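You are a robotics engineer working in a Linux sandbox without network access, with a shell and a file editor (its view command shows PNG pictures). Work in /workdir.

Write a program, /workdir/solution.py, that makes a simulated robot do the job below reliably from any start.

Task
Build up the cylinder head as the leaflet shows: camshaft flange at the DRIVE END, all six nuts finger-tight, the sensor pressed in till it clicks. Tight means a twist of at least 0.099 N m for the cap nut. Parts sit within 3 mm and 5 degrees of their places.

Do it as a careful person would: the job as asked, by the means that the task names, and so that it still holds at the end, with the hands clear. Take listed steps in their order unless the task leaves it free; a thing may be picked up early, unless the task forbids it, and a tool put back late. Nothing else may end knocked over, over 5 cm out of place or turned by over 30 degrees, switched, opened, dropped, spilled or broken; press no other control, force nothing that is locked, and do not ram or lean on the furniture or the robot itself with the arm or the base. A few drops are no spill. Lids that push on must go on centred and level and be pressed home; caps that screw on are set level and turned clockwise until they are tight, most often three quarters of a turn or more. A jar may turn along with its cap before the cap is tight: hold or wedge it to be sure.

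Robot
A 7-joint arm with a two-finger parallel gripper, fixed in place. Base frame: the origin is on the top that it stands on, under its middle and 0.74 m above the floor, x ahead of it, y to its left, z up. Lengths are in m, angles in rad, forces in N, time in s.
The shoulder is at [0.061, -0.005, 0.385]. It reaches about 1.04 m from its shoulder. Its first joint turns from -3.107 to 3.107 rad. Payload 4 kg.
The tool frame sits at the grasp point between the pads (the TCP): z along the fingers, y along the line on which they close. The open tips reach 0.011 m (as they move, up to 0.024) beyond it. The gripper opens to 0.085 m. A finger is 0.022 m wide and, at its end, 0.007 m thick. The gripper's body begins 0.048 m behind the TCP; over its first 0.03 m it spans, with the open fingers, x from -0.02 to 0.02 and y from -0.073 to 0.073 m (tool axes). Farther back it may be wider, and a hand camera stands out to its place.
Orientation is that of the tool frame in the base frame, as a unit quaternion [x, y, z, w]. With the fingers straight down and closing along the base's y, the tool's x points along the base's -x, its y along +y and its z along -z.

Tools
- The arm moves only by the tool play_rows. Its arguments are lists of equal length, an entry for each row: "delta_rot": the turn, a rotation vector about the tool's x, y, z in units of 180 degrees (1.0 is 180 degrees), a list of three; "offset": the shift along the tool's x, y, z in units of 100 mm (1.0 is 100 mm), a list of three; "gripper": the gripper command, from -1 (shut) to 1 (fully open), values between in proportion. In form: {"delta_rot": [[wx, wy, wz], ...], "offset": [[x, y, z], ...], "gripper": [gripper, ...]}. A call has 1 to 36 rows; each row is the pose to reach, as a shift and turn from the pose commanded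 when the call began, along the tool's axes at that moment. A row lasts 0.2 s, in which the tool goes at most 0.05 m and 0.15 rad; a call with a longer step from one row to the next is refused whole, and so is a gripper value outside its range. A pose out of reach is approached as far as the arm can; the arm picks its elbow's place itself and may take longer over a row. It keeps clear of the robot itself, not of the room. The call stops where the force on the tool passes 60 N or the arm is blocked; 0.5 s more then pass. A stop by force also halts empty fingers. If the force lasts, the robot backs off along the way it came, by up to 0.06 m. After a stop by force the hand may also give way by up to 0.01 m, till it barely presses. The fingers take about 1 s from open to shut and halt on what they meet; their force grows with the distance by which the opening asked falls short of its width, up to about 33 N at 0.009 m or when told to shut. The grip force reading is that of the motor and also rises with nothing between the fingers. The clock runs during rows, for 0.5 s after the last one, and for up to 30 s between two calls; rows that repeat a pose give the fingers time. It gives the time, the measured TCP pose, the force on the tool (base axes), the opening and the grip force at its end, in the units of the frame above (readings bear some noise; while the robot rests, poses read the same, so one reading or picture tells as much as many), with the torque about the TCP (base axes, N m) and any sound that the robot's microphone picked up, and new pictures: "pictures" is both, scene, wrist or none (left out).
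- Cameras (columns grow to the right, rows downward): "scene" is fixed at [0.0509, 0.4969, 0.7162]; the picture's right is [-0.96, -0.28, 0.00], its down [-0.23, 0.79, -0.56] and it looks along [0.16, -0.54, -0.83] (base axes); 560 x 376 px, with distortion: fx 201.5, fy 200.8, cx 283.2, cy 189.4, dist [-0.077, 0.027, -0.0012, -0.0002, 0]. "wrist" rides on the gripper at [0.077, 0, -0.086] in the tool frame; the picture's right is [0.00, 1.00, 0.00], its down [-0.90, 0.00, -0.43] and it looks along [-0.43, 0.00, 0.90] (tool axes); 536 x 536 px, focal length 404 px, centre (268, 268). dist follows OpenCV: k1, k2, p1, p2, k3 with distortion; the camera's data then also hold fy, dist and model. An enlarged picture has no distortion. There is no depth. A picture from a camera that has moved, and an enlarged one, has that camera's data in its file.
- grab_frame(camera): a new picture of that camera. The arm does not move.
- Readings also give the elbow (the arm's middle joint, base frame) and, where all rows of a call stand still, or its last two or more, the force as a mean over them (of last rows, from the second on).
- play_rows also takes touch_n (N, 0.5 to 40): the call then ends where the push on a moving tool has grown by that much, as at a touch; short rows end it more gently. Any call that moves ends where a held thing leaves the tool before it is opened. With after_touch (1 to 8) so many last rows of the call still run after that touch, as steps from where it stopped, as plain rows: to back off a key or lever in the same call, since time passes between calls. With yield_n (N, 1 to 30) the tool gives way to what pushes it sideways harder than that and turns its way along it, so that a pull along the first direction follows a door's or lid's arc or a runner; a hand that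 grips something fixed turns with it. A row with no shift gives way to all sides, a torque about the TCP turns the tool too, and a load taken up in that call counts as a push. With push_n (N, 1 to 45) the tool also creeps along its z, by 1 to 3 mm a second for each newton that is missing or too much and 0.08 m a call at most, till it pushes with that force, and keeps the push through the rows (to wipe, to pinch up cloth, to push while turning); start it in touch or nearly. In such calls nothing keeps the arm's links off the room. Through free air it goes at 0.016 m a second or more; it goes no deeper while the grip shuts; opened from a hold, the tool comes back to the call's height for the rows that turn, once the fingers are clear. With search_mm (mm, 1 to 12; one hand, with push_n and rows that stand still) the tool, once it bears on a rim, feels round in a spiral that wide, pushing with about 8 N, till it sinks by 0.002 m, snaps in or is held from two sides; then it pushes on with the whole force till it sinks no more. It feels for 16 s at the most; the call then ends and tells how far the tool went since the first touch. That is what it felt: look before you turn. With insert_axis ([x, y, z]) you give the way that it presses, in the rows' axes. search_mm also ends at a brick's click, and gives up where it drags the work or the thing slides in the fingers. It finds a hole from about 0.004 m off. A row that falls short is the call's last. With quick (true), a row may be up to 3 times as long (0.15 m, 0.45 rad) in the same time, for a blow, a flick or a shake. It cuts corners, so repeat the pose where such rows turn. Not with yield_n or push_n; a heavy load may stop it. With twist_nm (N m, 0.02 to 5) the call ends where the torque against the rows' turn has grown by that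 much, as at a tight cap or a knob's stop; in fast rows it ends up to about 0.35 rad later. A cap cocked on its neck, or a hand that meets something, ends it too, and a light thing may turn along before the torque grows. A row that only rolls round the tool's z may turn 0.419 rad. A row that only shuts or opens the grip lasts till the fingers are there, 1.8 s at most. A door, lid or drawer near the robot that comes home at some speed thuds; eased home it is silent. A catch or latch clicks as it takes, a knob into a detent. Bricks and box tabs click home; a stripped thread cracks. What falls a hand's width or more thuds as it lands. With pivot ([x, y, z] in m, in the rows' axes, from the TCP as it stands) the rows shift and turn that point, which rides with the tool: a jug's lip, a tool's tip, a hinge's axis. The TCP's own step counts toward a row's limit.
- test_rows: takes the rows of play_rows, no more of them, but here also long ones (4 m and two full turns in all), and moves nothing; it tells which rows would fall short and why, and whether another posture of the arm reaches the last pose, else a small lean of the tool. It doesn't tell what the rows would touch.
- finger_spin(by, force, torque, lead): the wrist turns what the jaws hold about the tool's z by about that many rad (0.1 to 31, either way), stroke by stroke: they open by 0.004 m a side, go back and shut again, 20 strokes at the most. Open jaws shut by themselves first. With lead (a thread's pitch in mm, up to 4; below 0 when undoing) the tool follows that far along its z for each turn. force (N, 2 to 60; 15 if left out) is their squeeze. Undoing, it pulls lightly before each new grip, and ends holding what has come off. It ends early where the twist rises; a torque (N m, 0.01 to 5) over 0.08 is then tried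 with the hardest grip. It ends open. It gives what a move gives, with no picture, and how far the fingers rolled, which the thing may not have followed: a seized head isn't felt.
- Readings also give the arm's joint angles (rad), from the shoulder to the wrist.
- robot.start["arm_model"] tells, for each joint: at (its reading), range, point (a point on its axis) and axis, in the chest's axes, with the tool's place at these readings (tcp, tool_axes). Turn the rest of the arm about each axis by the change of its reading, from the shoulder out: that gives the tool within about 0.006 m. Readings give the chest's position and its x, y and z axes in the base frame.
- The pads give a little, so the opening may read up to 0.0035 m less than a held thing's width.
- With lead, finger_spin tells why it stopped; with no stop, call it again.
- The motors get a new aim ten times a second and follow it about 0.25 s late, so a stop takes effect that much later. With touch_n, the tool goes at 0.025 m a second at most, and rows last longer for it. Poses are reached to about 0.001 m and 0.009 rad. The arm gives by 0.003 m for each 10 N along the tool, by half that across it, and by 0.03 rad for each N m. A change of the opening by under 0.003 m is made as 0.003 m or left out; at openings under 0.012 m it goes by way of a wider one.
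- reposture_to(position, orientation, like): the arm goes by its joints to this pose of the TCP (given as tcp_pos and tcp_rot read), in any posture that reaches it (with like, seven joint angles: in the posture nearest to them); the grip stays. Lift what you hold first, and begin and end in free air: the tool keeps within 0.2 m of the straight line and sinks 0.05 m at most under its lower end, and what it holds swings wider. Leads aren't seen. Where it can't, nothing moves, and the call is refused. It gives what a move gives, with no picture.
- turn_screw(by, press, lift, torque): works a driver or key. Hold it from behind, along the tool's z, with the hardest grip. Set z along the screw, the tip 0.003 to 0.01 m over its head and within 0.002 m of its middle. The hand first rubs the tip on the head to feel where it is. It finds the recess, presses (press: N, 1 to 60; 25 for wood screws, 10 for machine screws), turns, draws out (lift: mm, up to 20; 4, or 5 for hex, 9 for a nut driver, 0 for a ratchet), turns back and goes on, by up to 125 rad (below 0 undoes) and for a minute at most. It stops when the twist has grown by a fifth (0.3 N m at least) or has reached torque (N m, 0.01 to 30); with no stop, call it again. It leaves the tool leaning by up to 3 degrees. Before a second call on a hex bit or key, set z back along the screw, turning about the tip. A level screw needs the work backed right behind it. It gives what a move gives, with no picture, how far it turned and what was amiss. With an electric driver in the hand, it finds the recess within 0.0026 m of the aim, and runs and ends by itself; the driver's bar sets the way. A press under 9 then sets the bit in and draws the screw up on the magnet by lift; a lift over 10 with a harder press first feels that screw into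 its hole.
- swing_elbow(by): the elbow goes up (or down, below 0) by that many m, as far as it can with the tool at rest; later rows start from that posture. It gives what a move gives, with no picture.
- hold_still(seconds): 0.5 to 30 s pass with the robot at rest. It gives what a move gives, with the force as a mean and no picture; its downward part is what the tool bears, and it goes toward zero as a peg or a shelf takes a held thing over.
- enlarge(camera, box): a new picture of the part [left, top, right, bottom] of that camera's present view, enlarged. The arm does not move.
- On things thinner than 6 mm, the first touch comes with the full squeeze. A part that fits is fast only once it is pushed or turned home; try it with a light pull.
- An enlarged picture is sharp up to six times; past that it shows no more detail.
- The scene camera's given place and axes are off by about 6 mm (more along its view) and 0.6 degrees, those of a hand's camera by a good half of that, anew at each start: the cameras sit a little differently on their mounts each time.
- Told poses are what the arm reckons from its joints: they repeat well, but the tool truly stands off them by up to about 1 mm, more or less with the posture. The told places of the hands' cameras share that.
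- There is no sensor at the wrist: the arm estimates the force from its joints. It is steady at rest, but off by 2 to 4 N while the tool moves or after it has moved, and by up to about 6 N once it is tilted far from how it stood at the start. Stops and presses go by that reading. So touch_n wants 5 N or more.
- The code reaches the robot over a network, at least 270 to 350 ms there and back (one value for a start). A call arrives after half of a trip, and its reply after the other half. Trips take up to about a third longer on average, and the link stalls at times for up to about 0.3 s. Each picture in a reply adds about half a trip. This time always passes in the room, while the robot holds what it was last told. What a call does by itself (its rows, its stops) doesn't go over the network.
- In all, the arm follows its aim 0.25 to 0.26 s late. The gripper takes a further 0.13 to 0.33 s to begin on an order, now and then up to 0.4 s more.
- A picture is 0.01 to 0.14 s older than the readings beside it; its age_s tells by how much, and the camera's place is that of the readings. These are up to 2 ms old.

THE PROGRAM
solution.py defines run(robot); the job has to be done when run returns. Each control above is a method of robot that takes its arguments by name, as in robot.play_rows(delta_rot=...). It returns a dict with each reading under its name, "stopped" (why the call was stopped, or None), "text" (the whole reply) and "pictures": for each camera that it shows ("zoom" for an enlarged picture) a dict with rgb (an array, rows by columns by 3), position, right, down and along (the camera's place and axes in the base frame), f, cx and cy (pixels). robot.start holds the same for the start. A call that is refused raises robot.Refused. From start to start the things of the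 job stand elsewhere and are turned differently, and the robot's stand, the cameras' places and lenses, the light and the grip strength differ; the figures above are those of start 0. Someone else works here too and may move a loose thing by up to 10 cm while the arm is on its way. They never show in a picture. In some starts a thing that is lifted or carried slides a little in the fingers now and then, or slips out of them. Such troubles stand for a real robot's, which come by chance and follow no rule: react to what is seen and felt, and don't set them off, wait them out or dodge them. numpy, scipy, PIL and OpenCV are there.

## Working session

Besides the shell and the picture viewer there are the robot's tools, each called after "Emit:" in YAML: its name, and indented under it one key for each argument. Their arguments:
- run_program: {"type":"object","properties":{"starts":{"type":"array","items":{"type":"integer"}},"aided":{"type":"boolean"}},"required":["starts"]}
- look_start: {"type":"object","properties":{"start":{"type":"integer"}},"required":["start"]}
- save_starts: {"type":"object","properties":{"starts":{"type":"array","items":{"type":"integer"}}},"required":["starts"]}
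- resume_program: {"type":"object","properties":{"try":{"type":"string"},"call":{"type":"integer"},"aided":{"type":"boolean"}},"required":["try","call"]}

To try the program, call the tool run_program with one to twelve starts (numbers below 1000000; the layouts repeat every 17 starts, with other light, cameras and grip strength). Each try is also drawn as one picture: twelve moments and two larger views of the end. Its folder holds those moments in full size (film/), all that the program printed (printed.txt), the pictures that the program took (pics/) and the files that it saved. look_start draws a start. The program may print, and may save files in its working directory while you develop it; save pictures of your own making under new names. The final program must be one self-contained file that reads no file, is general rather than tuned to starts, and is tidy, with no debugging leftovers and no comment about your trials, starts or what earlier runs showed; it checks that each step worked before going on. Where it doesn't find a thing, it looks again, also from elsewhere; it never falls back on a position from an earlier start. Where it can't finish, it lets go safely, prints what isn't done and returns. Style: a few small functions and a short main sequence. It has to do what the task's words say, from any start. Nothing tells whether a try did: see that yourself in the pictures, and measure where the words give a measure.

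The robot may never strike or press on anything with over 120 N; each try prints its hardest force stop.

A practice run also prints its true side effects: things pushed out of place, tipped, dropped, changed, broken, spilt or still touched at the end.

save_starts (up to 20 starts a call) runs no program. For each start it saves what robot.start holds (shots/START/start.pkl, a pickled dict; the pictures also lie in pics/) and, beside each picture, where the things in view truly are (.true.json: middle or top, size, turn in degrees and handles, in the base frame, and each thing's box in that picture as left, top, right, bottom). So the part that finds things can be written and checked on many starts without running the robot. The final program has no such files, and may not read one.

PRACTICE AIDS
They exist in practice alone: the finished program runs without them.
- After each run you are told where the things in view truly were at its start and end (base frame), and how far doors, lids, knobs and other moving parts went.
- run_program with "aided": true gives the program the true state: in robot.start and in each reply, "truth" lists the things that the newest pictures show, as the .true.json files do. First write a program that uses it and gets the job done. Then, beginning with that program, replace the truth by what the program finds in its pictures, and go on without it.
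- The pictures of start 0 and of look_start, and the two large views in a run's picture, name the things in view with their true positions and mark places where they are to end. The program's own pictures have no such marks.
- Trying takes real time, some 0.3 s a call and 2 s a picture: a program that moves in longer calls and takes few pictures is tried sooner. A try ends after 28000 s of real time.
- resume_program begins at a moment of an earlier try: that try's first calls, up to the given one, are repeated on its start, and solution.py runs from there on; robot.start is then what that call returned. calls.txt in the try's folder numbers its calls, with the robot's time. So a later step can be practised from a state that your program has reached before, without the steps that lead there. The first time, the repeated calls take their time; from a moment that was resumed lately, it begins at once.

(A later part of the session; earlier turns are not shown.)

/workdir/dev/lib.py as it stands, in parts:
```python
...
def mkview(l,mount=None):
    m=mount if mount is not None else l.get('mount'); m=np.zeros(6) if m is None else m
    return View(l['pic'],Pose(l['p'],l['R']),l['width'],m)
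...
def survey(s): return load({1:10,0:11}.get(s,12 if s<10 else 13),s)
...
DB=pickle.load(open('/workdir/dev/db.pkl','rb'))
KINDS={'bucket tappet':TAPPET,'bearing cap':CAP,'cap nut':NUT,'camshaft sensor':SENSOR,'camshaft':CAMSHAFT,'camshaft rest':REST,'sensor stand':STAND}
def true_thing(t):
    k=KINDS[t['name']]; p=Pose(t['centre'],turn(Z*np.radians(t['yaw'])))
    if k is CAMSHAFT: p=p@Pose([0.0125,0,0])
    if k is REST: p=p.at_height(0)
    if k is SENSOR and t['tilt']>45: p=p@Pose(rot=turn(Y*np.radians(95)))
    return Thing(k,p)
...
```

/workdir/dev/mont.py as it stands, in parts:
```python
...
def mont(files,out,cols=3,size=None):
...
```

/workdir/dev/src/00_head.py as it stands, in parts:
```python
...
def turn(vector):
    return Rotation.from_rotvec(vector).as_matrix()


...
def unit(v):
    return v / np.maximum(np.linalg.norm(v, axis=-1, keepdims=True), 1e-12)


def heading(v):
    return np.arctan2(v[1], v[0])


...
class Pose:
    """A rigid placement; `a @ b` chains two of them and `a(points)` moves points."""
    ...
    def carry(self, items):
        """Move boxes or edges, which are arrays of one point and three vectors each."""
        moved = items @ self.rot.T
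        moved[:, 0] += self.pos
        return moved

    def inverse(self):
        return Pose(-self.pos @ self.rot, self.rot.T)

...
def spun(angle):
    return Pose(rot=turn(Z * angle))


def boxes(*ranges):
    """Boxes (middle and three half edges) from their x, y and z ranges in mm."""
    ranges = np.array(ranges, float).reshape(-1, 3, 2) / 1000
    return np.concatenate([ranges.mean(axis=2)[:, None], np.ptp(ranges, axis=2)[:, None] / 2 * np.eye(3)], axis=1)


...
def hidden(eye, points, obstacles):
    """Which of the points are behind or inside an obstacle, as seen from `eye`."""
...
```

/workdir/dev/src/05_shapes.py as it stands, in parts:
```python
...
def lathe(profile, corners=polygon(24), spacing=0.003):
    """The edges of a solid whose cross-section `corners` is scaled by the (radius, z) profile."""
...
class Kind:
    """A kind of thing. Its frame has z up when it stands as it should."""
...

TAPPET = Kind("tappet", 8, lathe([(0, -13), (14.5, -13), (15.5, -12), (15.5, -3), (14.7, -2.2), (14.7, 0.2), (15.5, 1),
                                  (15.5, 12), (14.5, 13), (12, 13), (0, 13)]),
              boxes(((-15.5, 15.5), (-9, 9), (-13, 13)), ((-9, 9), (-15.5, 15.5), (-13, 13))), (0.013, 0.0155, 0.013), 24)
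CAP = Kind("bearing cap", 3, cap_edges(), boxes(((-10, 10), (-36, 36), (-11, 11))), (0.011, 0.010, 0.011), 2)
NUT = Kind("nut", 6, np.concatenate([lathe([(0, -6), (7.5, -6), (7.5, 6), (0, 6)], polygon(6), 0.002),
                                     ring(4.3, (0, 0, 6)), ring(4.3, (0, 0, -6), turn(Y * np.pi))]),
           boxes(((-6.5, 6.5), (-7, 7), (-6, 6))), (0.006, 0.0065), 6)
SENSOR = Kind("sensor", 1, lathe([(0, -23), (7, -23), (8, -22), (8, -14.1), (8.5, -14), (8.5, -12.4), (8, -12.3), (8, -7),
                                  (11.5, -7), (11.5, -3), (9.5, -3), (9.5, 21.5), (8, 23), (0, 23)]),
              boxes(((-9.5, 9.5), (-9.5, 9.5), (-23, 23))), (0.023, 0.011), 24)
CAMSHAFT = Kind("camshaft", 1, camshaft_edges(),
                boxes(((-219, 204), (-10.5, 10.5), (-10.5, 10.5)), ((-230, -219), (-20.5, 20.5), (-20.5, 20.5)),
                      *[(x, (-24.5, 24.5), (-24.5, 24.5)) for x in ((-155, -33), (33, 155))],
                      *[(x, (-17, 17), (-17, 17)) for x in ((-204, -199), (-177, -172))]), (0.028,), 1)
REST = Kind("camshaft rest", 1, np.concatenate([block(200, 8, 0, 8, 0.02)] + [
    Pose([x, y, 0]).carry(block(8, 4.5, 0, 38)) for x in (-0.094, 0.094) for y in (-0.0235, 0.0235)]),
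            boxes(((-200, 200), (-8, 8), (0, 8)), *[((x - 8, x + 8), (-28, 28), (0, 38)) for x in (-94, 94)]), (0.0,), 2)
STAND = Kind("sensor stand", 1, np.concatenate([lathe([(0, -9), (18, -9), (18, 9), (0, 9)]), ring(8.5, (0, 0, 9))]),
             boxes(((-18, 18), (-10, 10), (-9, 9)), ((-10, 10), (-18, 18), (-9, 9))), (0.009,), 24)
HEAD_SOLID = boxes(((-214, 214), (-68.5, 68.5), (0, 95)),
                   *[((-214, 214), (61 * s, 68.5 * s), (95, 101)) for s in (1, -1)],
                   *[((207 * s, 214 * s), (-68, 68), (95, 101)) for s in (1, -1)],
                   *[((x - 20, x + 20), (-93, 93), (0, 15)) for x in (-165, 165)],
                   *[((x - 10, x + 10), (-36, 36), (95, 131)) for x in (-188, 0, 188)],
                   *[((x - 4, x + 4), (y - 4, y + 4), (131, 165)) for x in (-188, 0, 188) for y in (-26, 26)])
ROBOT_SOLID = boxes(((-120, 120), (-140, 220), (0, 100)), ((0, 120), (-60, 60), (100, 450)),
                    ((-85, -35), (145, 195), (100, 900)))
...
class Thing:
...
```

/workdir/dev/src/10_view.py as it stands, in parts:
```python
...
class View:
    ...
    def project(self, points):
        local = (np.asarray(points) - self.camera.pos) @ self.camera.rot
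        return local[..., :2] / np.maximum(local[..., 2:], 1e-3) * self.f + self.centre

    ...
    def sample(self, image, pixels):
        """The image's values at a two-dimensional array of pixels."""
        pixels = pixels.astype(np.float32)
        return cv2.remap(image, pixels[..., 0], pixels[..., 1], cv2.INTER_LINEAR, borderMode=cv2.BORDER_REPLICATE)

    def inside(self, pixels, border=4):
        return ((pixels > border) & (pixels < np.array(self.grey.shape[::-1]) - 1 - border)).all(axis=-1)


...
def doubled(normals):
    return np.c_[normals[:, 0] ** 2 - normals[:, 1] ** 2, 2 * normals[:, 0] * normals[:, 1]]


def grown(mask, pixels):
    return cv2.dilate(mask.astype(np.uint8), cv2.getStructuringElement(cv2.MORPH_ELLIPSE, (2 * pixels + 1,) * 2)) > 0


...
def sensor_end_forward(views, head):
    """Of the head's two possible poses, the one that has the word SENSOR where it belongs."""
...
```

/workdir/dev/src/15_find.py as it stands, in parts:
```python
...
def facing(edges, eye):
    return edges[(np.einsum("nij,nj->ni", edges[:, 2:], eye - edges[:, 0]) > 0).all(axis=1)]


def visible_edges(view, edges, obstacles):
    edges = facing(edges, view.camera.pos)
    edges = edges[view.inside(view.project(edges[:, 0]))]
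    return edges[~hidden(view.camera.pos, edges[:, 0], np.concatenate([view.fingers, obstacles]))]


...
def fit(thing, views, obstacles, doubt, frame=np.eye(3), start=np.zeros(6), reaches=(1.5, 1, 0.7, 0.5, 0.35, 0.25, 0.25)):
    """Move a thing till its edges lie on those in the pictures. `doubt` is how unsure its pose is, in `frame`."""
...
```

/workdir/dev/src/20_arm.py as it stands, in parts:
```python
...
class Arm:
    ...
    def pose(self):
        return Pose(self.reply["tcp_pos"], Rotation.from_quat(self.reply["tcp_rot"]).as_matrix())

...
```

```bash
cd /workdir && cat dev/lib.py dev/t.py dev/build.sh dev/debug.py dev/quiet.py dev/o.sh dev/show.py; cat dev/e6.py; cat dev/x0.py; ls -la runs/012_start5 runs/021_start7; du -sh runs; nproc; free -m
```

```text
import glob,pickle,json,sys
exec(''.join(open(f).read() for f in sorted(glob.glob('/workdir/dev/src/*.py'))))
np.set_printoptions(precision=4,suppress=True,linewidth=170)
sys.path.insert(0,'/workdir/dev')
from mont import mont
def rundir(n,s=None): return glob.glob(f'/workdir/runs/{n:03d}_start{s if s is not None else "*"}')[0]
def load(n,s=None): return pickle.load(open(rundir(n,s)+'/log.pkl','rb'))
def mkview(l,mount=None):
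    m=mount if mount is not None else l.get('mount'); m=np.zeros(6) if m is None else m
    return View(l['pic'],Pose(l['p'],l['R']),l['width'],m)
class Fake:
    def __init__(s,st): s.start=st
def fakearm(s=0): return Arm(Fake(pickle.load(open(f'/workdir/shots/{s}/start.pkl','rb'))))
def survey(s): return load({1:10,0:11}.get(s,12 if s<10 else 13),s)
def truths(L):
    T=[]
    for l in [dict(truth=L[-1]['start'].get('truth'))]+L[:-1]:
        t=l.get('truth')
        if not t: continue
        if isinstance(t,dict): t=sum(t.values(),[]) if all(isinstance(v,list) for v in t.values()) else t
        for e in t:
            m=e['centre']
            if not any(q['name']==e['name'] and np.linalg.norm(np.array(q['centre'])-m)<0.008 for q in T): T.append(e)
    return T
def ortho(v,frame,ur,vr,res,grid=0.01,axes=(0,1),gamma=0.7):
    u=np.arange(ur[0],ur[1],res); w=np.arange(vr[1],vr[0],-res)
    P=np.zeros((len(w),len(u),3)); P[...,axes[0]]=u[None]; P[...,axes[1]]=w[:,None]
    im=v.sample(v.rgb.astype(np.float32),v.project(frame(P)))[...,::-1]
    im=(255*(np.clip(im,0,255)/255.)**gamma).astype(np.uint8).copy()
    if grid:
        o=im.copy()
        for g in np.arange(np.ceil(ur[0]/grid),ur[1]/grid):
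            x=int(round((g*grid-ur[0])/res)); cv2.line(o,(x,0),(x,9999),(0,255,0),1); cv2.putText(im,str(int(round(g*grid*1000))),(x+1,10),0,0.4,(0,0,255),1)
        for g in np.arange(np.ceil(vr[0]/grid),vr[1]/grid):
            y=int(round((vr[1]-g*grid)/res)); cv2.line(o,(0,y),(9999,y),(0,255,0),1); cv2.putText(im,str(int(round(g*grid*1000))),(1,y-1),0,0.4,(0,0,255),1)
        im=cv2.addWeighted(im,0.8,o,0.2,0)
    return im
DB=pickle.load(open('/workdir/dev/db.pkl','rb'))

KINDS={'bucket tappet':TAPPET,'bearing cap':CAP,'cap nut':NUT,'camshaft sensor':SENSOR,'camshaft':CAMSHAFT,'camshaft rest':REST,'sensor stand':STAND}
def true_thing(t):
    k=KINDS[t['name']]; p=Pose(t['centre'],turn(Z*np.radians(t['yaw'])))
    if k is CAMSHAFT: p=p@Pose([0.0125,0,0])
    if k is REST: p=p.at_height(0)
    if k is SENSOR and t['tilt']>45: p=p@Pose(rot=turn(Y*np.radians(95)))
    return Thing(k,p)
def overlay(v,things,box=None,scale=1,obst=None):
    im=(255*(v.rgb[...,::-1]/255.)**0.7).astype(np.uint8); im=cv2.resize(im,None,fx=scale,fy=scale,interpolation=cv2.INTER_CUBIC)
    for t in things:
        e=visible_edges(v,t.pose.carry(t.kind.edges),np.zeros((0,4,3)) if obst is None else obst)
        for p in v.project(e[:,0]): cv2.circle(im,tuple(np.round(((p+0.5)*scale-0.5)*8).astype(int).tolist()),10,(0,0,255),-1,cv2.LINE_AA,3)
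    return im
exec(open('/workdir/dev/lib.py').read())
import time
N=np.zeros((0,4,3)); D=np.array([.002,.002,.002,.05,.05,.1])
print([len(k.edges) for k in KINDS.values()])
def T(name,c,yaw,tilt=0): return true_thing(dict(name=name,centre=c,yaw=yaw,tilt=tilt))
cases=[(14,1,T('bucket tappet',[0.505,-0.169,0.016],0)),(14,7,T('bucket tappet',[0.389,-0.349,0.013],0)),(18,0,T('bearing cap',[0.505,0.463,0.014],-74)),(18,4,T('bearing cap',[0.279,0.572,0.014],-102)),
(18,12,T('cap nut',[0.295,0.638,0.006],-93)),(21,2,T('camshaft sensor',[0.32,-0.082,0.014],-3,95)),(21,6,T('camshaft sensor',[0.449,-0.27,0.023],0)),(15,2,T('camshaft',[0.487,0.122,0.034],86)),
(21,21,Thing(TAPPET,Pose([0.446,-0.266,0.0155],turn(Z*np.radians(145))@turn(Y*np.pi/2))))]
ims=[]
for n,i,t in cases:
    v=mkview(load(n)[i]); t0=time.time(); f=fit(t,[v],N,D,reaches=(2,2,1.5,1.5,1,0.7,0.5,0.35,0.25,0.25))
    print(t.kind.name,(f.pose.pos-t.pose.pos)*1000,np.degrees(turn_vector(f.pose.rot@t.pose.rot.T)),round(f.score,2),round(time.time()-t0,3))
    ims.append(overlay(v,[f]))
mont(ims,'dev/a.png',3,None)
#!/bin/bash
cd /workdir; cat dev/src/*.py > solution.py
if [ -n "$1" ]; then cat dev/debug.py "$@" dev/quiet.py >> solution.py; fi
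python3 -m py_compile solution.py && wc -l solution.py
# ---- development only
import pickle, time
LOG=[]
np.set_printoptions(precision=4,suppress=True,linewidth=170)
class Spy:
    def __init__(s,robot): s.r=robot; s.start=robot.start; s.Refused=robot.Refused; s.last=robot.start; s.n=0; s.tag=''; s.t0=time.time(); s.arm=None; s.head=None
    def __getattr__(s,name):
        def f(**kw):
            s.n+=1
            r=getattr(s.r,name)(**kw)
            if name in('grab_frame','enlarge'):
                import sys
                fr=sys._getframe(2); tag=fr.f_code.co_name+'<'+fr.f_back.f_code.co_name
                pic=list(r['pictures'].values())[0]
                LOG.append(dict(tag=f'c{s.n} '+s.tag+tag,pic=pic,p=np.array(s.last['tcp_pos']),R=Rotation.from_quat(s.last['tcp_rot']).as_matrix(),width=s.last['width'],truth=r.get('truth'),mount=None if s.arm is None else s.arm.mount.copy(),call=s.n))
                print(f'  [{s.n}] pic {len(LOG)-1} {tag}')
            elif name!='test_rows':
                s.last=r
                known=('clock','tcp_','wrist_','width','grip_force','joint angles','elbow','joints allow','chest')
                extra=[l for l in r['text'].split('\n') if not l.startswith(known)]
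                o={k:v for k,v in kw.items() if k not in('delta_rot','offset','gripper','position','orientation','like')}
                e=''
                if name=='play_rows': o['n']=len(kw['gripper'])
                h=getattr(s,'head',None)
                if h is not None: e='H'+str((h.inverse()(r['tcp_pos'])*1000).round(1).tolist())
                print(f"  [{s.n}] {name} {o} t{r['clock']} p{r['tcp_pos']} {e} F{r['wrist_force']} w{r['width']} g{r['grip_force']} j3={r['joint angles'][2]:.1f} j7={r['joint angles'][6]:.1f}",' | '.join(extra))
            return r
        return f
def save(**kw):
    LOG.append(dict(tag='meta',**kw)); pickle.dump(LOG,open('log.pkl','wb'))
_run=run
def run(robot):
    import contextlib,traceback
    spy=Spy(robot); tb=None
    with open('out.txt','w',buffering=1) as f, contextlib.redirect_stdout(f):
        try: _run(spy)
        except Exception: tb=traceback.format_exc(); print(tb)
    LOG.append(dict(tag='meta',start=robot.start,head=None if spy.head is None else (spy.head.pos,spy.head.rot),mount=None if spy.arm is None else spy.arm.mount))
    pickle.dump(LOG,open('log.pkl','wb'))
    L=[l for l in open('out.txt') if not l.startswith(' ')]
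    print(''.join(L[-8:])[-700:], 'real',round(time.time()-spy.t0))
#!/bin/bash
# dev/o.sh run[_start] [sed range]
f=$(ls -d /workdir/runs/$(printf %03d $((10#${1%%_*})))_start${2:-*} | head -1)/out.txt
sed -n "${3:-1,\$}p" $f | sed 's/; the commanded pose[^|]*//; s/play_rows //; s/mean force: \[[^]]*\]//; s/the force on the tool changed by as much as was asked/TOUCH/; s/ p\[[^]]*\] H/ H/; s/ j3=[^ ]*//' | cut -c1-${W:-260}
import sys,pickle,glob,cv2,numpy as np
sys.path.insert(0,'/workdir/dev')
from mont import mont
run=glob.glob(f'/workdir/runs/{int(sys.argv[1]):03d}_*')[0]
L=pickle.load(open(run+'/log.pkl','rb'))
if len(sys.argv)==2: print([(i,l['tag']) for i,l in enumerate(L)]); sys.exit()
ims=[]
for a in sys.argv[4:]:
    for n in range(int(a.split('-')[0]),int(a.split('-')[-1])+1):
        im=L[n]['pic']['rgb'][...,::-1].copy(); cv2.putText(im,f"{n} {L[n]['tag']}",(3,16),0,0.6,(0,255,255),2); ims.append(im)
mont(ims,'/workdir/dev/a.png',int(sys.argv[2]),int(sys.argv[3]) or None)
def run(robot):
    arm=Arm(robot); robot.arm=arm
    views=[]; head=None
    def go(p):
        arm.play(arm.arc(arm.aim,p)+[p])
    az0=arm.polar(arm.pose)[0]
    side=1 if arm.reply['joint angles'][6]>0 else -1
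    c=arm.polar(arm.pose); print('polar',c,arm.reply['joint angles'])
    for az in (0.3,-0.3,0.8,-0.8):
        go(arm.from_polar([az,0.42,0.36,0,0,side*0.6])); views.append(arm.look())
        head=match_bolt_holes(views)
        if head: break
    print('rough',head.pos,heading(head.rot[:,0]))
    c=arm.polar(Pose(head.pos,pointing_down(0)))
    for roll in (2.2,0.75,-0.75,-2.2):
        go(arm.from_polar([c[0],c[1],0.29,0,0,side*roll])); views.append(arm.look())
    head,arm.mount,err=calibrate(views,match_bolt_holes(views)); head=sensor_end_forward(views,head)
    print('cal',head.pos,np.degrees(heading(head.rot[:,0])),arm.mount,err)
    for x,y in ((-0.3,0.17),(-0.5,0.05),(-0.33,-0.13),(-0.1,-0.17),(0.13,-0.17),(0.4,-0.1),(0.42,0.13),(0.1,0.16)):
        t=head([x,y,0]); az=heading(t-arm.shoulder); now=arm.polar(arm.aim); opts=[]
        for roll in np.arange(-2.8,2.81,0.4):
            for lean in (0.44,0.22,0,-0.2):
                p=camera_on(t,0.42,az+roll,lean)
                if arm.joints(p) is not None and arm.joints(p)[0][0]<1.45 and p.pos[2]>0.25 and abs(arm.polar(p)[5])<2.9:
                    opts.append((abs(lean-0.44)*3+0.3*abs(arm.polar(p)[5]-now[5]),p))
        if not opts: print('no view',x,y); continue
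        go(min(opts,key=lambda o:o[0])[1]); views.append(arm.look())
    head,arm.mount,err=calibrate(views,head)
    print('cal',head.pos,np.degrees(heading(head.rot[:,0])),arm.mount,err)
    robot.head=head

# experiment helpers (truth based)
import pickle
def setup(robot,s):
    st=pickle.load(open(f'/workdir/shots/{s}/start.pkl','rb'))
    for k in ('arm_model','chest position'):
        if k not in robot.start: robot.start[k]=st[k]
    db=pickle.load(open('/workdir/dev/db.pkl','rb'))[s]
    arm=Arm(robot); robot.arm=arm; head=Pose(*db['head']); robot.head=head
    arm.mount=np.array(db['mount']); arm.opening=0.085 if arm.width>0.08 else arm.width
    return arm,head,db['T']
def goto(arm,p,z=0.245):
    a=arm.aim.at_height(max(z,arm.aim.pos[2])); b=p.at_height(max(z,p.pos[2]))
    return arm.play(straight(arm.aim,a)+arm.arc(a,b)+straight(b,p)+[p])
def settle(arm,p,n=2):
    for i in range(n):
        e=np.r_[p.pos-arm.pose.pos,turn_vector(p.rot@arm.pose.rot.T)]
        if np.abs(e[:3]).max()<0.00015 and np.abs(e[3:]).max()<0.002: break
        arm.play([arm.aim.nudged(e)]*2)
def best_yaw(arm,pos,yaws):
    return min(yaws,key=lambda y:abs(arm.polar(Pose(pos,pointing_down(y)))[5]))
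def zoom(arm,pos,r=0.04):
    v=View(arm.robot.start['pictures']['wrist'] if 0 else dict(rgb=np.zeros((2,2,3)),right=arm.pose.rot@Y,down=arm.pose.rot@turn(-Y*CAMERA_PITCH)@-X,along=arm.pose.rot@turn(-Y*CAMERA_PITCH)@Z,position=arm.pose(CAMERA_AT),f=404,cx=268,cy=268),arm.pose,arm.mount)
    c=v.project(pos); h=max(45,404*r/np.linalg.norm(pos-v.camera.pos)); c=np.clip(c,h,536-h)
    return arm.look([*(c-h),*(c+h)])
runs/012_start5:
total 15484
drwxr-xr-x  2 agent agent     4096 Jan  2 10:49 .
drwxr-xr-x 46 agent agent     4096 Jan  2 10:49 ..
-rw-r--r--  1 agent agent      602 Jan  1  1970 calls.txt
-rw-r--r--  1 agent agent  1340980 Jan  1  1970 film.png
-rw-r--r--  1 agent agent 14470510 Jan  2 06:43 log.pkl
-rw-r--r--  1 agent agent     2322 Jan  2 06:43 out.txt
-rw-r--r--  1 agent agent      396 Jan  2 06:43 printed.txt
-rw-r--r--  1 agent agent    17199 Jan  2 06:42 solution.py

runs/021_start7:
total 28936
drwxr-xr-x  2 agent agent     4096 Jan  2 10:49 .
drwxr-xr-x 46 agent agent     4096 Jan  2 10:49 ..
-rw-r--r--  1 agent agent     1702 Jan  1  1970 calls.txt
-rw-r--r--  1 agent agent  1266829 Jan  1  1970 film.png
-rw-r--r--  1 agent agent 28305372 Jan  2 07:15 log.pkl
-rw-r--r--  1 agent agent    12810 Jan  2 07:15 out.txt
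-rw-r--r--  1 agent agent      577 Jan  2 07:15 printed.txt
-rw-r--r--  1 agent agent    19768 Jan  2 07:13 solution.py
406M	runs
2
               total        used        free      shared  buff/cache   available
Mem:            3984         243        3838          13          53        3741
Swap:              0           0           0
```

View /workdir/start0/pics/000_scene.png

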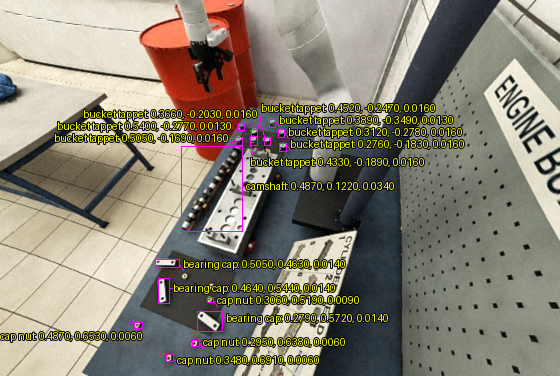

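```bash
cd /workdir && cat dev/mont.py && cat > dev/t.py <<'E'
exec(open('/workdir/dev/lib.py').read())
L=survey(7)
print([l['tag'] for l in L])
ims=[(255*(l['pic']['rgb'][...,::-1]/255.)**0.8).astype(np.uint8) for l in L[:-1]]
mont(ims[-12:],'dev/a.png',4,400)
for s in range(17):
    T=DB[s]['T']; from collections import Counter
    print(s,np.round(DB[s]['head'][0],3),round(np.degrees(heading(DB[s]['head'][1][:,0]))),dict(Counter(t['name'] for t in T)))
E
python3 dev/t.py
```

```text
import sys,cv2,numpy as np,glob
def mont(files,out,cols=3,size=None):
    ims=[cv2.imread(f) if isinstance(f,str) else f for f in files]
    h=size or max(i.shape[0] for i in ims); w=size or max(i.shape[1] for i in ims)
    o=[]
    for f,i in zip(files,ims):
        if size:
            k=size/max(i.shape[:2]); i=cv2.resize(i,None,fx=k,fy=k,interpolation=cv2.INTER_AREA if k<1 else cv2.INTER_CUBIC)
        c=np.zeros((h,w,3),np.uint8); c[:i.shape[0],:i.shape[1]]=i[:h,:w]
        if isinstance(f,str): cv2.putText(c,f.split('/')[-1][:-4],(3,14),0,0.5,(0,255,255),1)
        o.append(c)
    while len(o)%cols: o.append(o[0]*0)
    cv2.imwrite(out,np.vstack([np.hstack(o[i:i+cols]) for i in range(0,len(o),cols)]))
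if __name__=='__main__':
    # mont.py run cols size n1 n2 ... (or a-b)
    run=glob.glob(f'/workdir/runs/{int(sys.argv[1]):03d}_*')[0]; fs=[]
    for a in sys.argv[4:]:
        r=range(int(a.split('-')[0]),int(a.split('-')[-1])+1)
        for n in r: fs+=sorted(glob.glob(f'{run}/pics/{n:03d}_*.png'))
    mont(fs,'/workdir/dev/a.png',int(sys.argv[2]),int(sys.argv[3]) or None)
['c2 run<run', 'c4 run<run', 'c6 run<run', 'c8 run<run', 'c10 run<run', 'c12 run<run', 'c14 run<run', 'c16 run<run', 'c18 run<run', 'c20 run<run', 'c22 run<run', 'c24 run<run', 'c26 run<run', 'c28 run<run', 'c30 run<run', 'meta']
0 [0.324 0.16  0.   ] 90 {'bucket tappet': 8, 'camshaft': 1, 'bearing cap': 3, 'cap nut': 6}
1 [ 0.275  0.21  -0.   ] -90 {'bucket tappet': 8, 'camshaft': 1, 'bearing cap': 3, 'cap nut': 6}
2 [ 0.275  0.21  -0.   ] 90 {'bucket tappet': 8, 'camshaft': 1, 'bearing cap': 3, 'cap nut': 6}
3 [0.325 0.16  0.   ] 90 {'bucket tappet': 8, 'camshaft': 1, 'bearing cap': 3, 'cap nut': 6, 'camshaft sensor': 1, 'camshaft rest': 1, 'sensor stand': 1}
4 [ 0.343 -0.117  0.   ] 45 {'bucket tappet': 8, 'camshaft': 1, 'bearing cap': 3, 'cap nut': 5, 'camshaft sensor': 1, 'camshaft rest': 1, 'sensor stand': 1, 'cylinder head leaflet': 1}
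5 [0.275 0.21  0.   ] 90 {'bucket tappet': 8, 'camshaft': 1, 'bearing cap': 3, 'cap nut': 6, 'camshaft sensor': 1, 'camshaft rest': 1, 'sensor stand': 1}
6 [0.326 0.26  0.   ] 90 {'bucket tappet': 8, 'camshaft': 1, 'bearing cap': 3, 'camshaft sensor': 1, 'sensor stand': 1, 'camshaft rest': 1, 'cylinder head leaflet': 1, 'cap nut': 6}
7 [ 0.324  0.26  -0.   ] 90 {'bucket tappet': 8, 'camshaft': 1, 'bearing cap': 3, 'cap nut': 6, 'camshaft sensor': 1, 'camshaft rest': 1, 'sensor stand': 1}
8 [ 0.325  0.259 -0.   ] 90 {'bucket tappet': 8, 'camshaft': 1, 'bearing cap': 3, 'cap nut': 6, 'camshaft sensor': 1, 'sensor stand': 1, 'camshaft rest': 1}
9 [0.326 0.26  0.   ] 90 {'bucket tappet': 8, 'camshaft': 1, 'bearing cap': 3, 'camshaft rest': 1, 'sensor stand': 1, 'camshaft sensor': 1, 'cap nut': 6, 'cylinder head leaflet': 1}
10 [0.325 0.26  0.   ] 90 {'bucket tappet': 8, 'camshaft': 1, 'bearing cap': 3, 'cap nut': 6}
11 [ 0.344 -0.116 -0.   ] 45 {'bucket tappet': 8, 'camshaft': 1, 'bearing cap': 3, 'cap nut': 5, 'camshaft sensor': 1, 'camshaft rest': 1, 'sensor stand': 1}
12 [ 0.414 -0.046  0.   ] 45 {'bucket tappet': 8, 'camshaft': 1, 'bearing cap': 3, 'cap nut': 4}
13 [ 0.449 -0.011 -0.   ] 45 {'bucket tappet': 8, 'camshaft': 1, 'bearing cap': 3, 'cap nut': 5}
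14 [ 0.413 -0.046  0.   ] 45 {'bucket tappet': 8, 'camshaft': 1, 'bearing cap': 3, 'cap nut': 6, 'camshaft sensor': 1, 'camshaft rest': 1, 'sensor stand': 1}
15 [0.325 0.211 0.   ] 90 {'bucket tappet': 8, 'camshaft': 1, 'bearing cap': 3, 'cap nut': 6, 'sensor stand': 1, 'camshaft sensor': 1, 'camshaft rest': 1}
16 [0.325 0.211 0.   ] 90 {'bucket tappet': 8, 'camshaft': 1, 'bearing cap': 3, 'cap nut': 4}
```

View /workdir/dev/a.png

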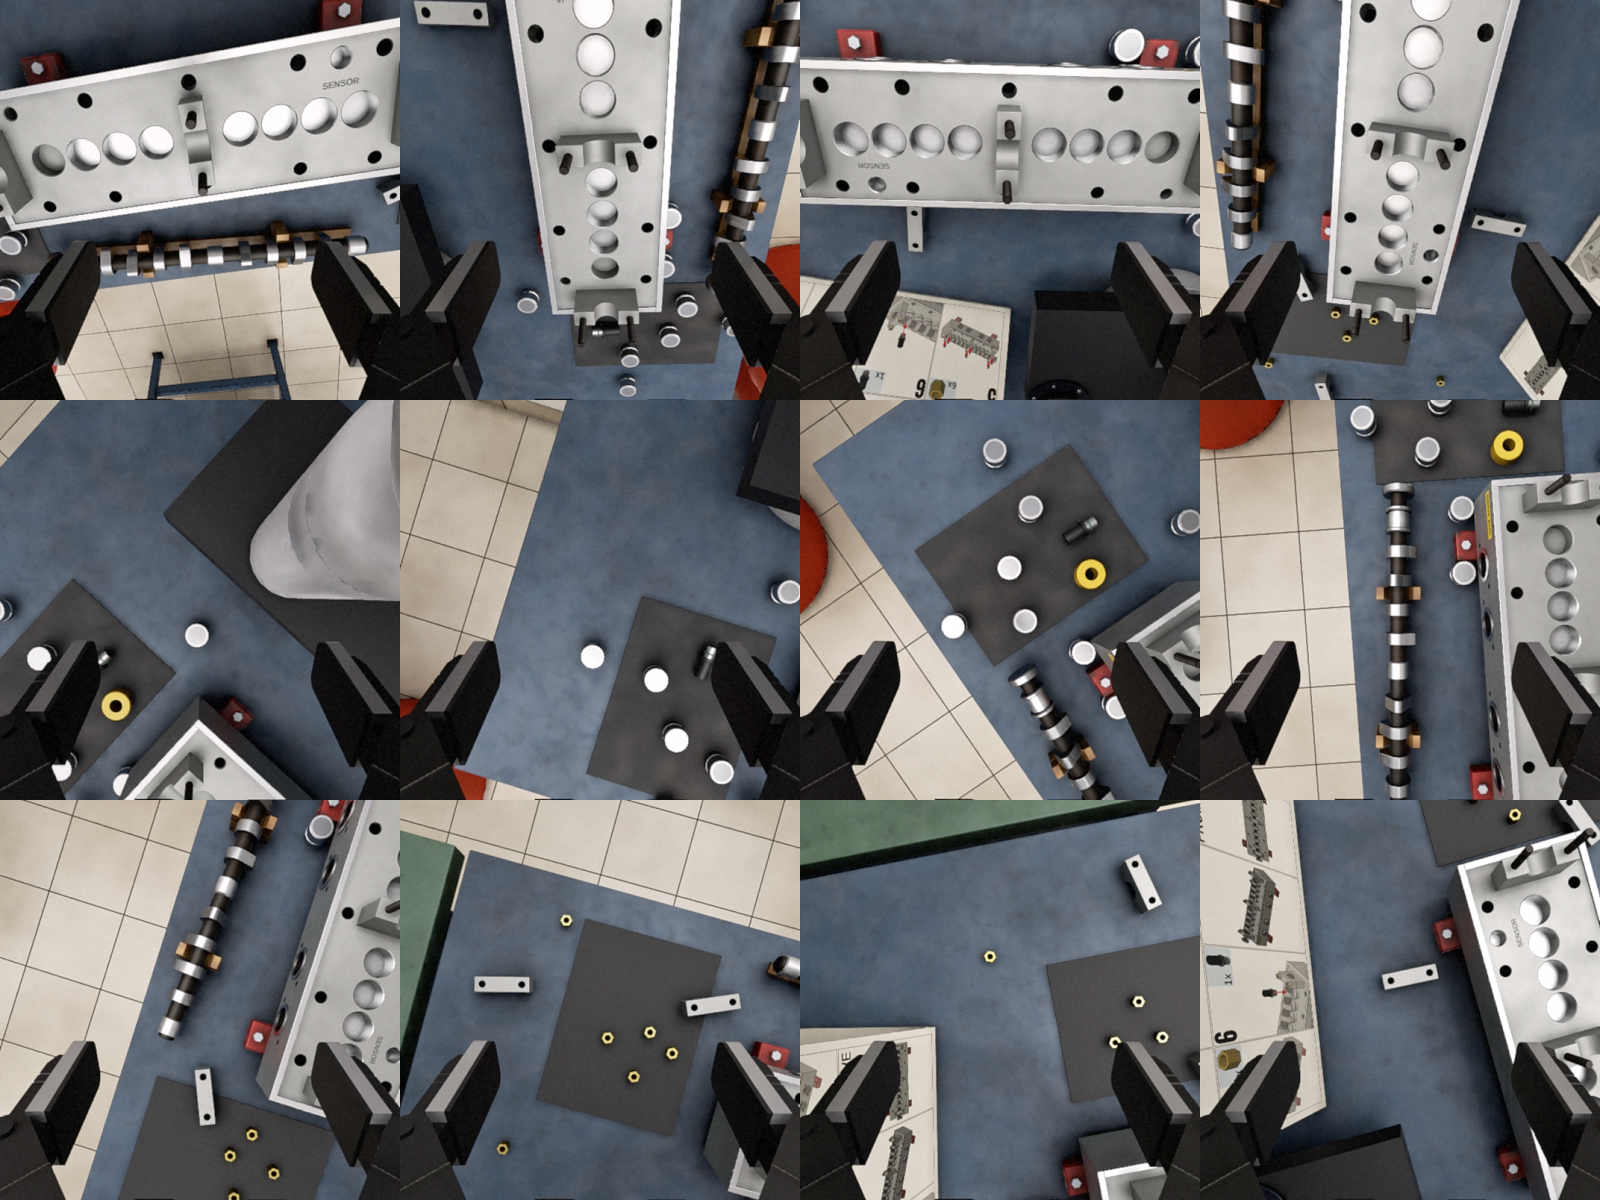

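```bash
cd /workdir && cat > dev/t.py <<'E'
exec(open('/workdir/dev/lib.py').read())
import time
def views_of(s):
    L=survey(s); m=np.array(DB[s]['mount'])
    return [mkview(l,m) for l in L[:-1]]
ims=[]
for s in map(int,sys.argv[1:]):
    V=views_of(s); head=sensor_end_forward(V,Pose(*DB[s]['head']))
    print(s,round(np.degrees(heading(head.rot[:,0]))),[ (t['centre'],t['yaw'],t['size']) for t in DB[s]['T'] if 'leaf' in t['name']])
    res=0.002
    xs=np.arange(-0.75,0.75,res); ys=np.arange(0.5,-0.35,-res)
    P=head(np.dstack([*np.meshgrid(xs,ys),np.zeros((len(ys),len(xs)))]))
    acc=np.zeros(P.shape); w=np.zeros(P.shape[:2])+1e-6
    for v in V:
        px=v.project(P); ok=v.inside(px)
        c=P[::3,::3]; h=hidden(v.camera.pos,c.reshape(-1,3)+Z*0.001,np.concatenate([v.fingers,head.carry(HEAD_SOLID[:1]),ROBOT_SOLID])).reshape(c.shape[:2])
        ok&=~(cv2.resize(grown(h,1).astype(np.uint8),P.shape[1::-1])>0)
        acc+=v.sample(v.rgb,px)*ok[...,None]; w+=ok
    ims.append((255*(acc/w[...,None]/255)**0.8)[...,::-1].astype(np.uint8))
mont(ims,'dev/a.png',2,None)
E
python3 dev/t.py 1 3 4 7 12 15
```

```text
1 90 []
3 90 []
4 45 [([0.282, 0.268, 0.133], 60.0, [0.42, 0.193, 0.265])]
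7 90 []
12 45 []
15 90 []
```

View /workdir/dev/a.png

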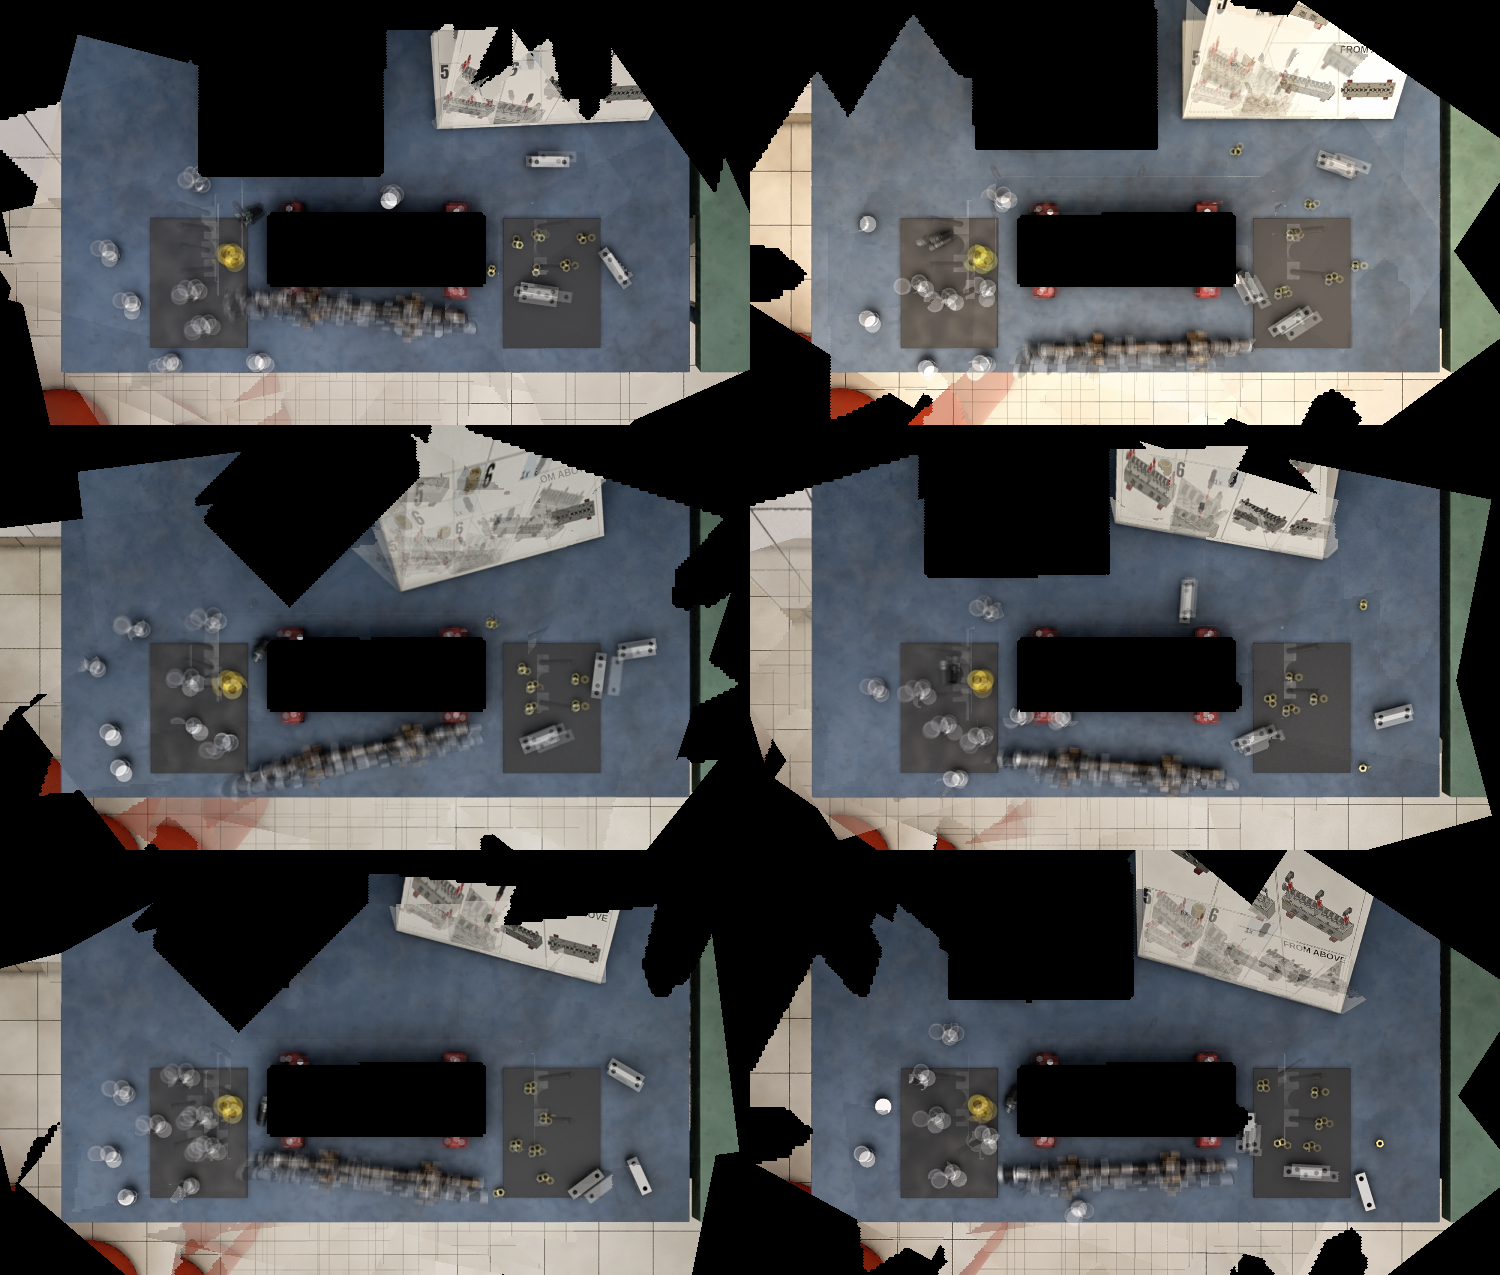

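```bash
cd /workdir && python3 - <<'E'
import re
p='dev/src/05_shapes.py'; s=open(p).read()
s=s.replace('''TAPPET = Kind("tappet", 8, lathe([(0, -13), (14.5, -13), (15.5, -12), (15.5, -3), (14.7, -2.2), (14.7, 0.2), (15.5, 1),
                                  (15.5, 12), (14.5, 13), (12, 13), (0, 13)]),''','''TAPPET = Kind("tappet", 8, lathe([(0, -13), (14.5, -13), (15.5, -12), (15.5, -2.5), (15.5, 1.5),
                                  (15.5, 12), (14.5, 13), (12, 13), (0, 13)]),''')
open(p,'w').write(s)
E
cat >> dev/src/15_find.py <<'E'
def mosaic(views, area, pixel, obstacles, feature):
    """The mean of a feature over the views as seen from straight above, and the pose of its first pixel.

    `area` is a flat box: its middle and its half edges."""
    size = (2 * np.linalg.norm(area[1:3], axis=1) / pixel).astype(int)
    corner = Pose(area[0] - area[1] - area[2], unit(area[1:]).T)
    cells = corner(np.dstack([*np.meshgrid(*[np.arange(3, n, 6) for n in size], [0])]) * pixel)
    total, count = 0, np.full(size[::-1], 0.01, np.float32)
    for view in views:
        seen = view.inside(view.project(cells))
        seen[seen] = ~hidden(view.camera.pos, cells[seen], np.concatenate([view.fingers, obstacles]))
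        seen = cv2.resize(seen.astype(np.float32), size, interpolation=cv2.INTER_NEAREST)
        total, count = total + feature(view.from_above(corner, pixel, size)) * seen[..., None], count + seen
    return total / count[..., None], corner


def proposals(kind, quarters, views, area, obstacles, count):
    """Rough poses at which the outline of a thing, tipped by so many quarter turns, fits the pictures best."""
    lying = Pose([0, 0, kind.heights[quarters]], turn(Y * quarters * np.pi / 2))
    edges = facing(lying.carry(kind.edges), 5 * Z)
    edges = edges[np.abs(edges[:, 1, 2]) < 0.8]
    radius, height = np.linalg.norm(edges[:, 0, :2], axis=1).max(), np.median(edges[:, 0, 2])
    pixel = 0.0012 + 0.01 * radius
    field, corner = mosaic(views, area + np.outer([1, 0, 0, 0], Z * height), pixel, obstacles, edge_field)
    half, period = int(radius / pixel) + 3, 2 * np.pi / (1 if quarters == 1 else kind.symmetry)
    field = cv2.copyMakeBorder(field, half, half, half, half, cv2.BORDER_CONSTANT)
    best, yaws = np.zeros((2, len(field) - 2 * half, field.shape[1] - 2 * half), np.float32)
    for yaw in np.linspace(0, period, int(period * radius / pixel / 3) + 1, endpoint=False):
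        turned, template = spun(yaw).carry(edges), np.zeros((2 * half + 1, 2 * half + 1, 2), np.float32)
        columns, rows = np.round(turned[:, 0, :2] / pixel + half).astype(int).T
        np.add.at(template, (rows, columns), -doubled(unit(turned[:, 1, :2])) / len(edges))
        match = cv2.matchTemplate(field, cv2.GaussianBlur(template, (0, 0), 0.6), cv2.TM_CCORR)
        yaws[match > best], best = yaw, np.maximum(best, match)
    peaks = np.argwhere((best == cv2.dilate(best, np.ones((7, 7)))) & (best > 0.08))
    return [corner @ Pose([column * pixel, row * pixel, -height], turn(Z * yaws[row, column])) @ lying
            for row, column in sorted(peaks, key=lambda peak: -best[tuple(peak)])[:count]]


E
python3 - <<'E'
p='/workdir/dev/src/10_view.py'; s=open(p).read()
s=s.replace('''    def inside(self''','''    def from_above(self, corner, pixel, size):
        """The picture spread on the plane of `corner`, at so many metres a pixel."""
        local = self.camera.inverse() @ corner
        lens = np.array([[self.f, 0, self.centre[0]], [0, self.f, self.centre[1]], [0, 0, 1]])
        rgb = cv2.GaussianBlur(self.rgb, (0, 0), 0.3 * pixel * self.f / abs(self.camera.pos[2] - corner.pos[2]))
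        return cv2.warpPerspective(rgb, lens @ np.c_[local.rot[:, :2] * pixel, local.pos], size,
                                   flags=cv2.INTER_LINEAR | cv2.WARP_INVERSE_MAP, borderMode=cv2.BORDER_REPLICATE)

    def inside(self''')
open(p,'w').write(s)
E
cat >> dev/lib.py <<'E'
def views_of(s):
    L=survey(s); m=np.array(DB[s]['mount'])
    return [mkview(l,m) for l in L[:-1]]
E
cat > dev/t.py <<'E'
exec(open('/workdir/dev/lib.py').read())
import time
cv2.setNumThreads(1)
for s in map(int,sys.argv[1:]):
    V=views_of(s); head=sensor_end_forward(V,Pose(*DB[s]['head']))
    obst=np.concatenate([head.carry(HEAD_SOLID),ROBOT_SOLID])
    area=head.carry(boxes(((-630,630),(-260,360),(0,3))))[0]
    T=[true_thing(t) for t in DB[s]['T'] if t['name'] in KINDS]
    for kind,q in ((CAMSHAFT,0),(REST,0),(STAND,0),(CAP,0),(TAPPET,0),(SENSOR,1),(NUT,0)):
        t0=time.time(); P=proposals(kind,q,V,area,obst,kind.count+5); t1=time.time()
        out=[]
        for p in P:
            vs=[v for v in V if v.inside(v.project(p.pos))]
            f=fit(Thing(kind,p),vs,obst,np.array([.003,.003,.003,.05,.05,.1]),reaches=(3,2,1.5,1,0.7,0.5,0.5))
            d=min([(np.linalg.norm((t.pose.pos-f.pose.pos)[:2]),t) for t in T],key=lambda a:a[0])
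            out.append(f"{f.score:.2f}"+(f"[{d[0]*1000:.1f},{(f.pose.pos-d[1].pose.pos)[2]*1000:+.1f}]" if d[0]<0.01 and d[1].kind is kind else d[1].kind.name[:3] if d[0]<0.03 else str(head.inverse()(f.pose.pos)[:2].round(2)).replace(' ','')))
        print(s,kind.name,f'{t1-t0:.1f}s {time.time()-t1:.1f}s',' '.join(out))
E
python3 dev/t.py 7 4
```

```text
7 camshaft 1.0s 0.6s 0.07[0.43-0.01] 0.10[0.210.03] 0.09[0.4-0.01] 0.10[-0.0.07] 0.09[0.020.07] 0.08[0.050.07]
7 camshaft rest 0.6s 0.7s 0.14[0.04-0.15] 0.16[-0.09-0.14] 0.17[0.07-0.16] 0.20cam 0.15[-0.04-0.14] 0.17[0.01-0.16]
7 sensor stand 0.7s 0.4s 0.62[1.4,-0.3] 0.35tap 0.33tap 0.38tap 0.31tap 0.32tap
7 bearing cap 1.2s 0.4s 0.70[0.6,+1.0] 0.68[1.3,-0.7] 0.74[1.0,-0.8] 0.27[0.050.34] 0.38bea 0.38bea 0.38bea 0.38bea
7 tappet 0.7s 1.3s 0.57[1.5,+0.9] 0.55[0.6,-0.1] 0.62[1.8,+0.9] 0.58[1.1,+0.5] 0.62[1.1,+0.3] 0.57[1.6,+0.0] 0.62[1.3,+0.6] 0.60[1.7,+0.2] 0.31sen 0.20nut 0.24[0.150.08] 0.34[0.16-0.08] 0.27sen
7 sensor 1.6s 0.4s 0.28[0.16-0.19] 0.23[0.150.09] 0.24[0.16-0.18] 0.24[0.5-0.09] 0.30[0.16-0.21] 0.25[0.170.09]
7 nut 0.8s 0.3s 0.58[0.8,+0.7] 0.53[1.0,-0.6] 0.54[1.1,+0.1] 0.47[1.5,+0.7] 0.52[1.1,-0.1] 0.50[0.7,+0.4] 0.23[0.050.35] 0.25[0.060.34] 0.23[0.070.32] 0.29[0.160.08] 0.25bea
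4 camshaft 1.0s 0.4s 0.11[-0.440.] 0.06[0.51-0.03] 0.09[0.430.23] 0.09[0.480.11] 0.07[0.49-0.16] 0.12[0.080.13]
4 camshaft rest 0.6s 0.7s 0.10[-0.040.09] 0.09[0.020.09] 0.09[-0.010.09] 0.07[-0.020.11] 0.16[-0.13-0.14] 0.09[0.050.1]
4 sensor stand 0.6s 0.3s 0.64[0.2,+0.7] 0.36tap 0.32tap 0.34tap 0.38tap 0.32tap
4 bearing cap 1.1s 0.2s 0.71[0.5,-0.8] 0.62[1.2,-0.1] 0.70[0.5,-0.5] 0.41bea 0.24[0.5-0.24] 0.27[0.48-0.24] 0.23[0.56-0.24] 0.40bea
4 tappet 0.6s 1.0s 0.55[0.4,+1.0] 0.60[0.1,+0.7] 0.55[0.5,+1.0] 0.58[1.6,-0.2] 0.57[0.4,+0.8] 0.63[1.1,+0.3] 0.54[0.2,+0.1] 0.59[1.0,+0.3] 0.31sen 0.31[-0.15-0.08] 0.27[0.170.08] 0.28sen 0.31[-0.16-0.08]
4 sensor 1.5s 0.3s 0.26bea 0.39[0.440.3] 0.34[0.440.29] 0.24bea 0.24[0.170.09] 0.24[0.150.09]
4 nut 0.7s 0.5s 0.52[0.4,+0.1] 0.53[0.5,-0.2] 0.52[0.2,-0.4] 0.52[1.0,-0.3] 0.55[0.6,+0.3] 0.47[0.4-0.01] 0.20sen 0.21bea 0.25[-0.150.09] 0.25sen 0.27[0.16-0.08]
```

```bash
cd /workdir && cat > dev/t.py <<'E'
exec(open('/workdir/dev/lib.py').read())
ims=[]
for s in (3,4,5,6,7,8,9,11,14,15):
    V=views_of(s); head=sensor_end_forward(V,Pose(*DB[s]['head']))
    obst=np.concatenate([head.carry(HEAD_SOLID),ROBOT_SOLID])
    t=[true_thing(t) for t in DB[s]['T'] if t['name']=='camshaft sensor'][0]
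    vs=[v for v in V if len(visible_edges(v,t.pose.carry(SENSOR.edges),obst))>60]
    print(s,len(vs),head.inverse()(t.pose.pos).round(3),[round(fit(t,[v],obst,np.array([.001,.001,.001,.02,.02,.02]),reaches=(1,0.5,0.5)).score,2) for v in vs])
    vs=sorted(vs,key=lambda v:np.linalg.norm(v.camera.pos-t.pose.pos))
    for v in (vs*4)[:4]:
        c=v.project(t.pose.pos); im=cv2.getRectSubPix(v.rgb,(76,76),tuple(c))
        ims.append((255*(im[...,::-1]/255.)**0.6).astype(np.uint8))
mont(ims,'dev/a.png',8,190)
E
python3 dev/t.py
```

```text
3 4 [-0.367  0.022  0.014] [np.float64(0.31), np.float64(0.24), np.float64(0.26), np.float64(0.21)]
4 3 [-0.231  0.054  0.011] [np.float64(0.2), np.float64(0.13), np.float64(0.11)]
5 8 [-0.123 -0.114  0.011] [np.float64(0.19), np.float64(0.13), np.float64(0.09), np.float64(0.11), np.float64(0.13), np.float64(0.13), np.float64(0.18), np.float64(0.1)]
6 7 [-0.277  0.179  0.011] [np.float64(0.12), np.float64(0.17), np.float64(0.12), np.float64(0.17), np.float64(0.11), np.float64(0.11), np.float64(0.16)]
7 8 [-0.342  0.004  0.014] [np.float64(0.21), np.float64(0.25), np.float64(0.11), np.float64(0.13), np.float64(0.15), np.float64(0.18), np.float64(0.24), np.float64(0.11)]
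8 4 [-0.228  0.088  0.011] [np.float64(0.13), np.float64(0.16), np.float64(0.12), np.float64(0.13)]
9 4 [-0.231  0.027  0.011] [np.float64(0.1), np.float64(0.11), np.float64(0.09), np.float64(0.1)]
11 3 [-0.272 -0.069  0.014] [np.float64(0.18), np.float64(0.24), np.float64(0.14)]
14 5 [-0.354  0.006  0.014] [np.float64(0.3), np.float64(0.27), np.float64(0.16), np.float64(0.18), np.float64(0.19)]
15 3 [-0.231  0.005  0.011] [np.float64(0.24), np.float64(0.16), np.float64(0.23)]
```

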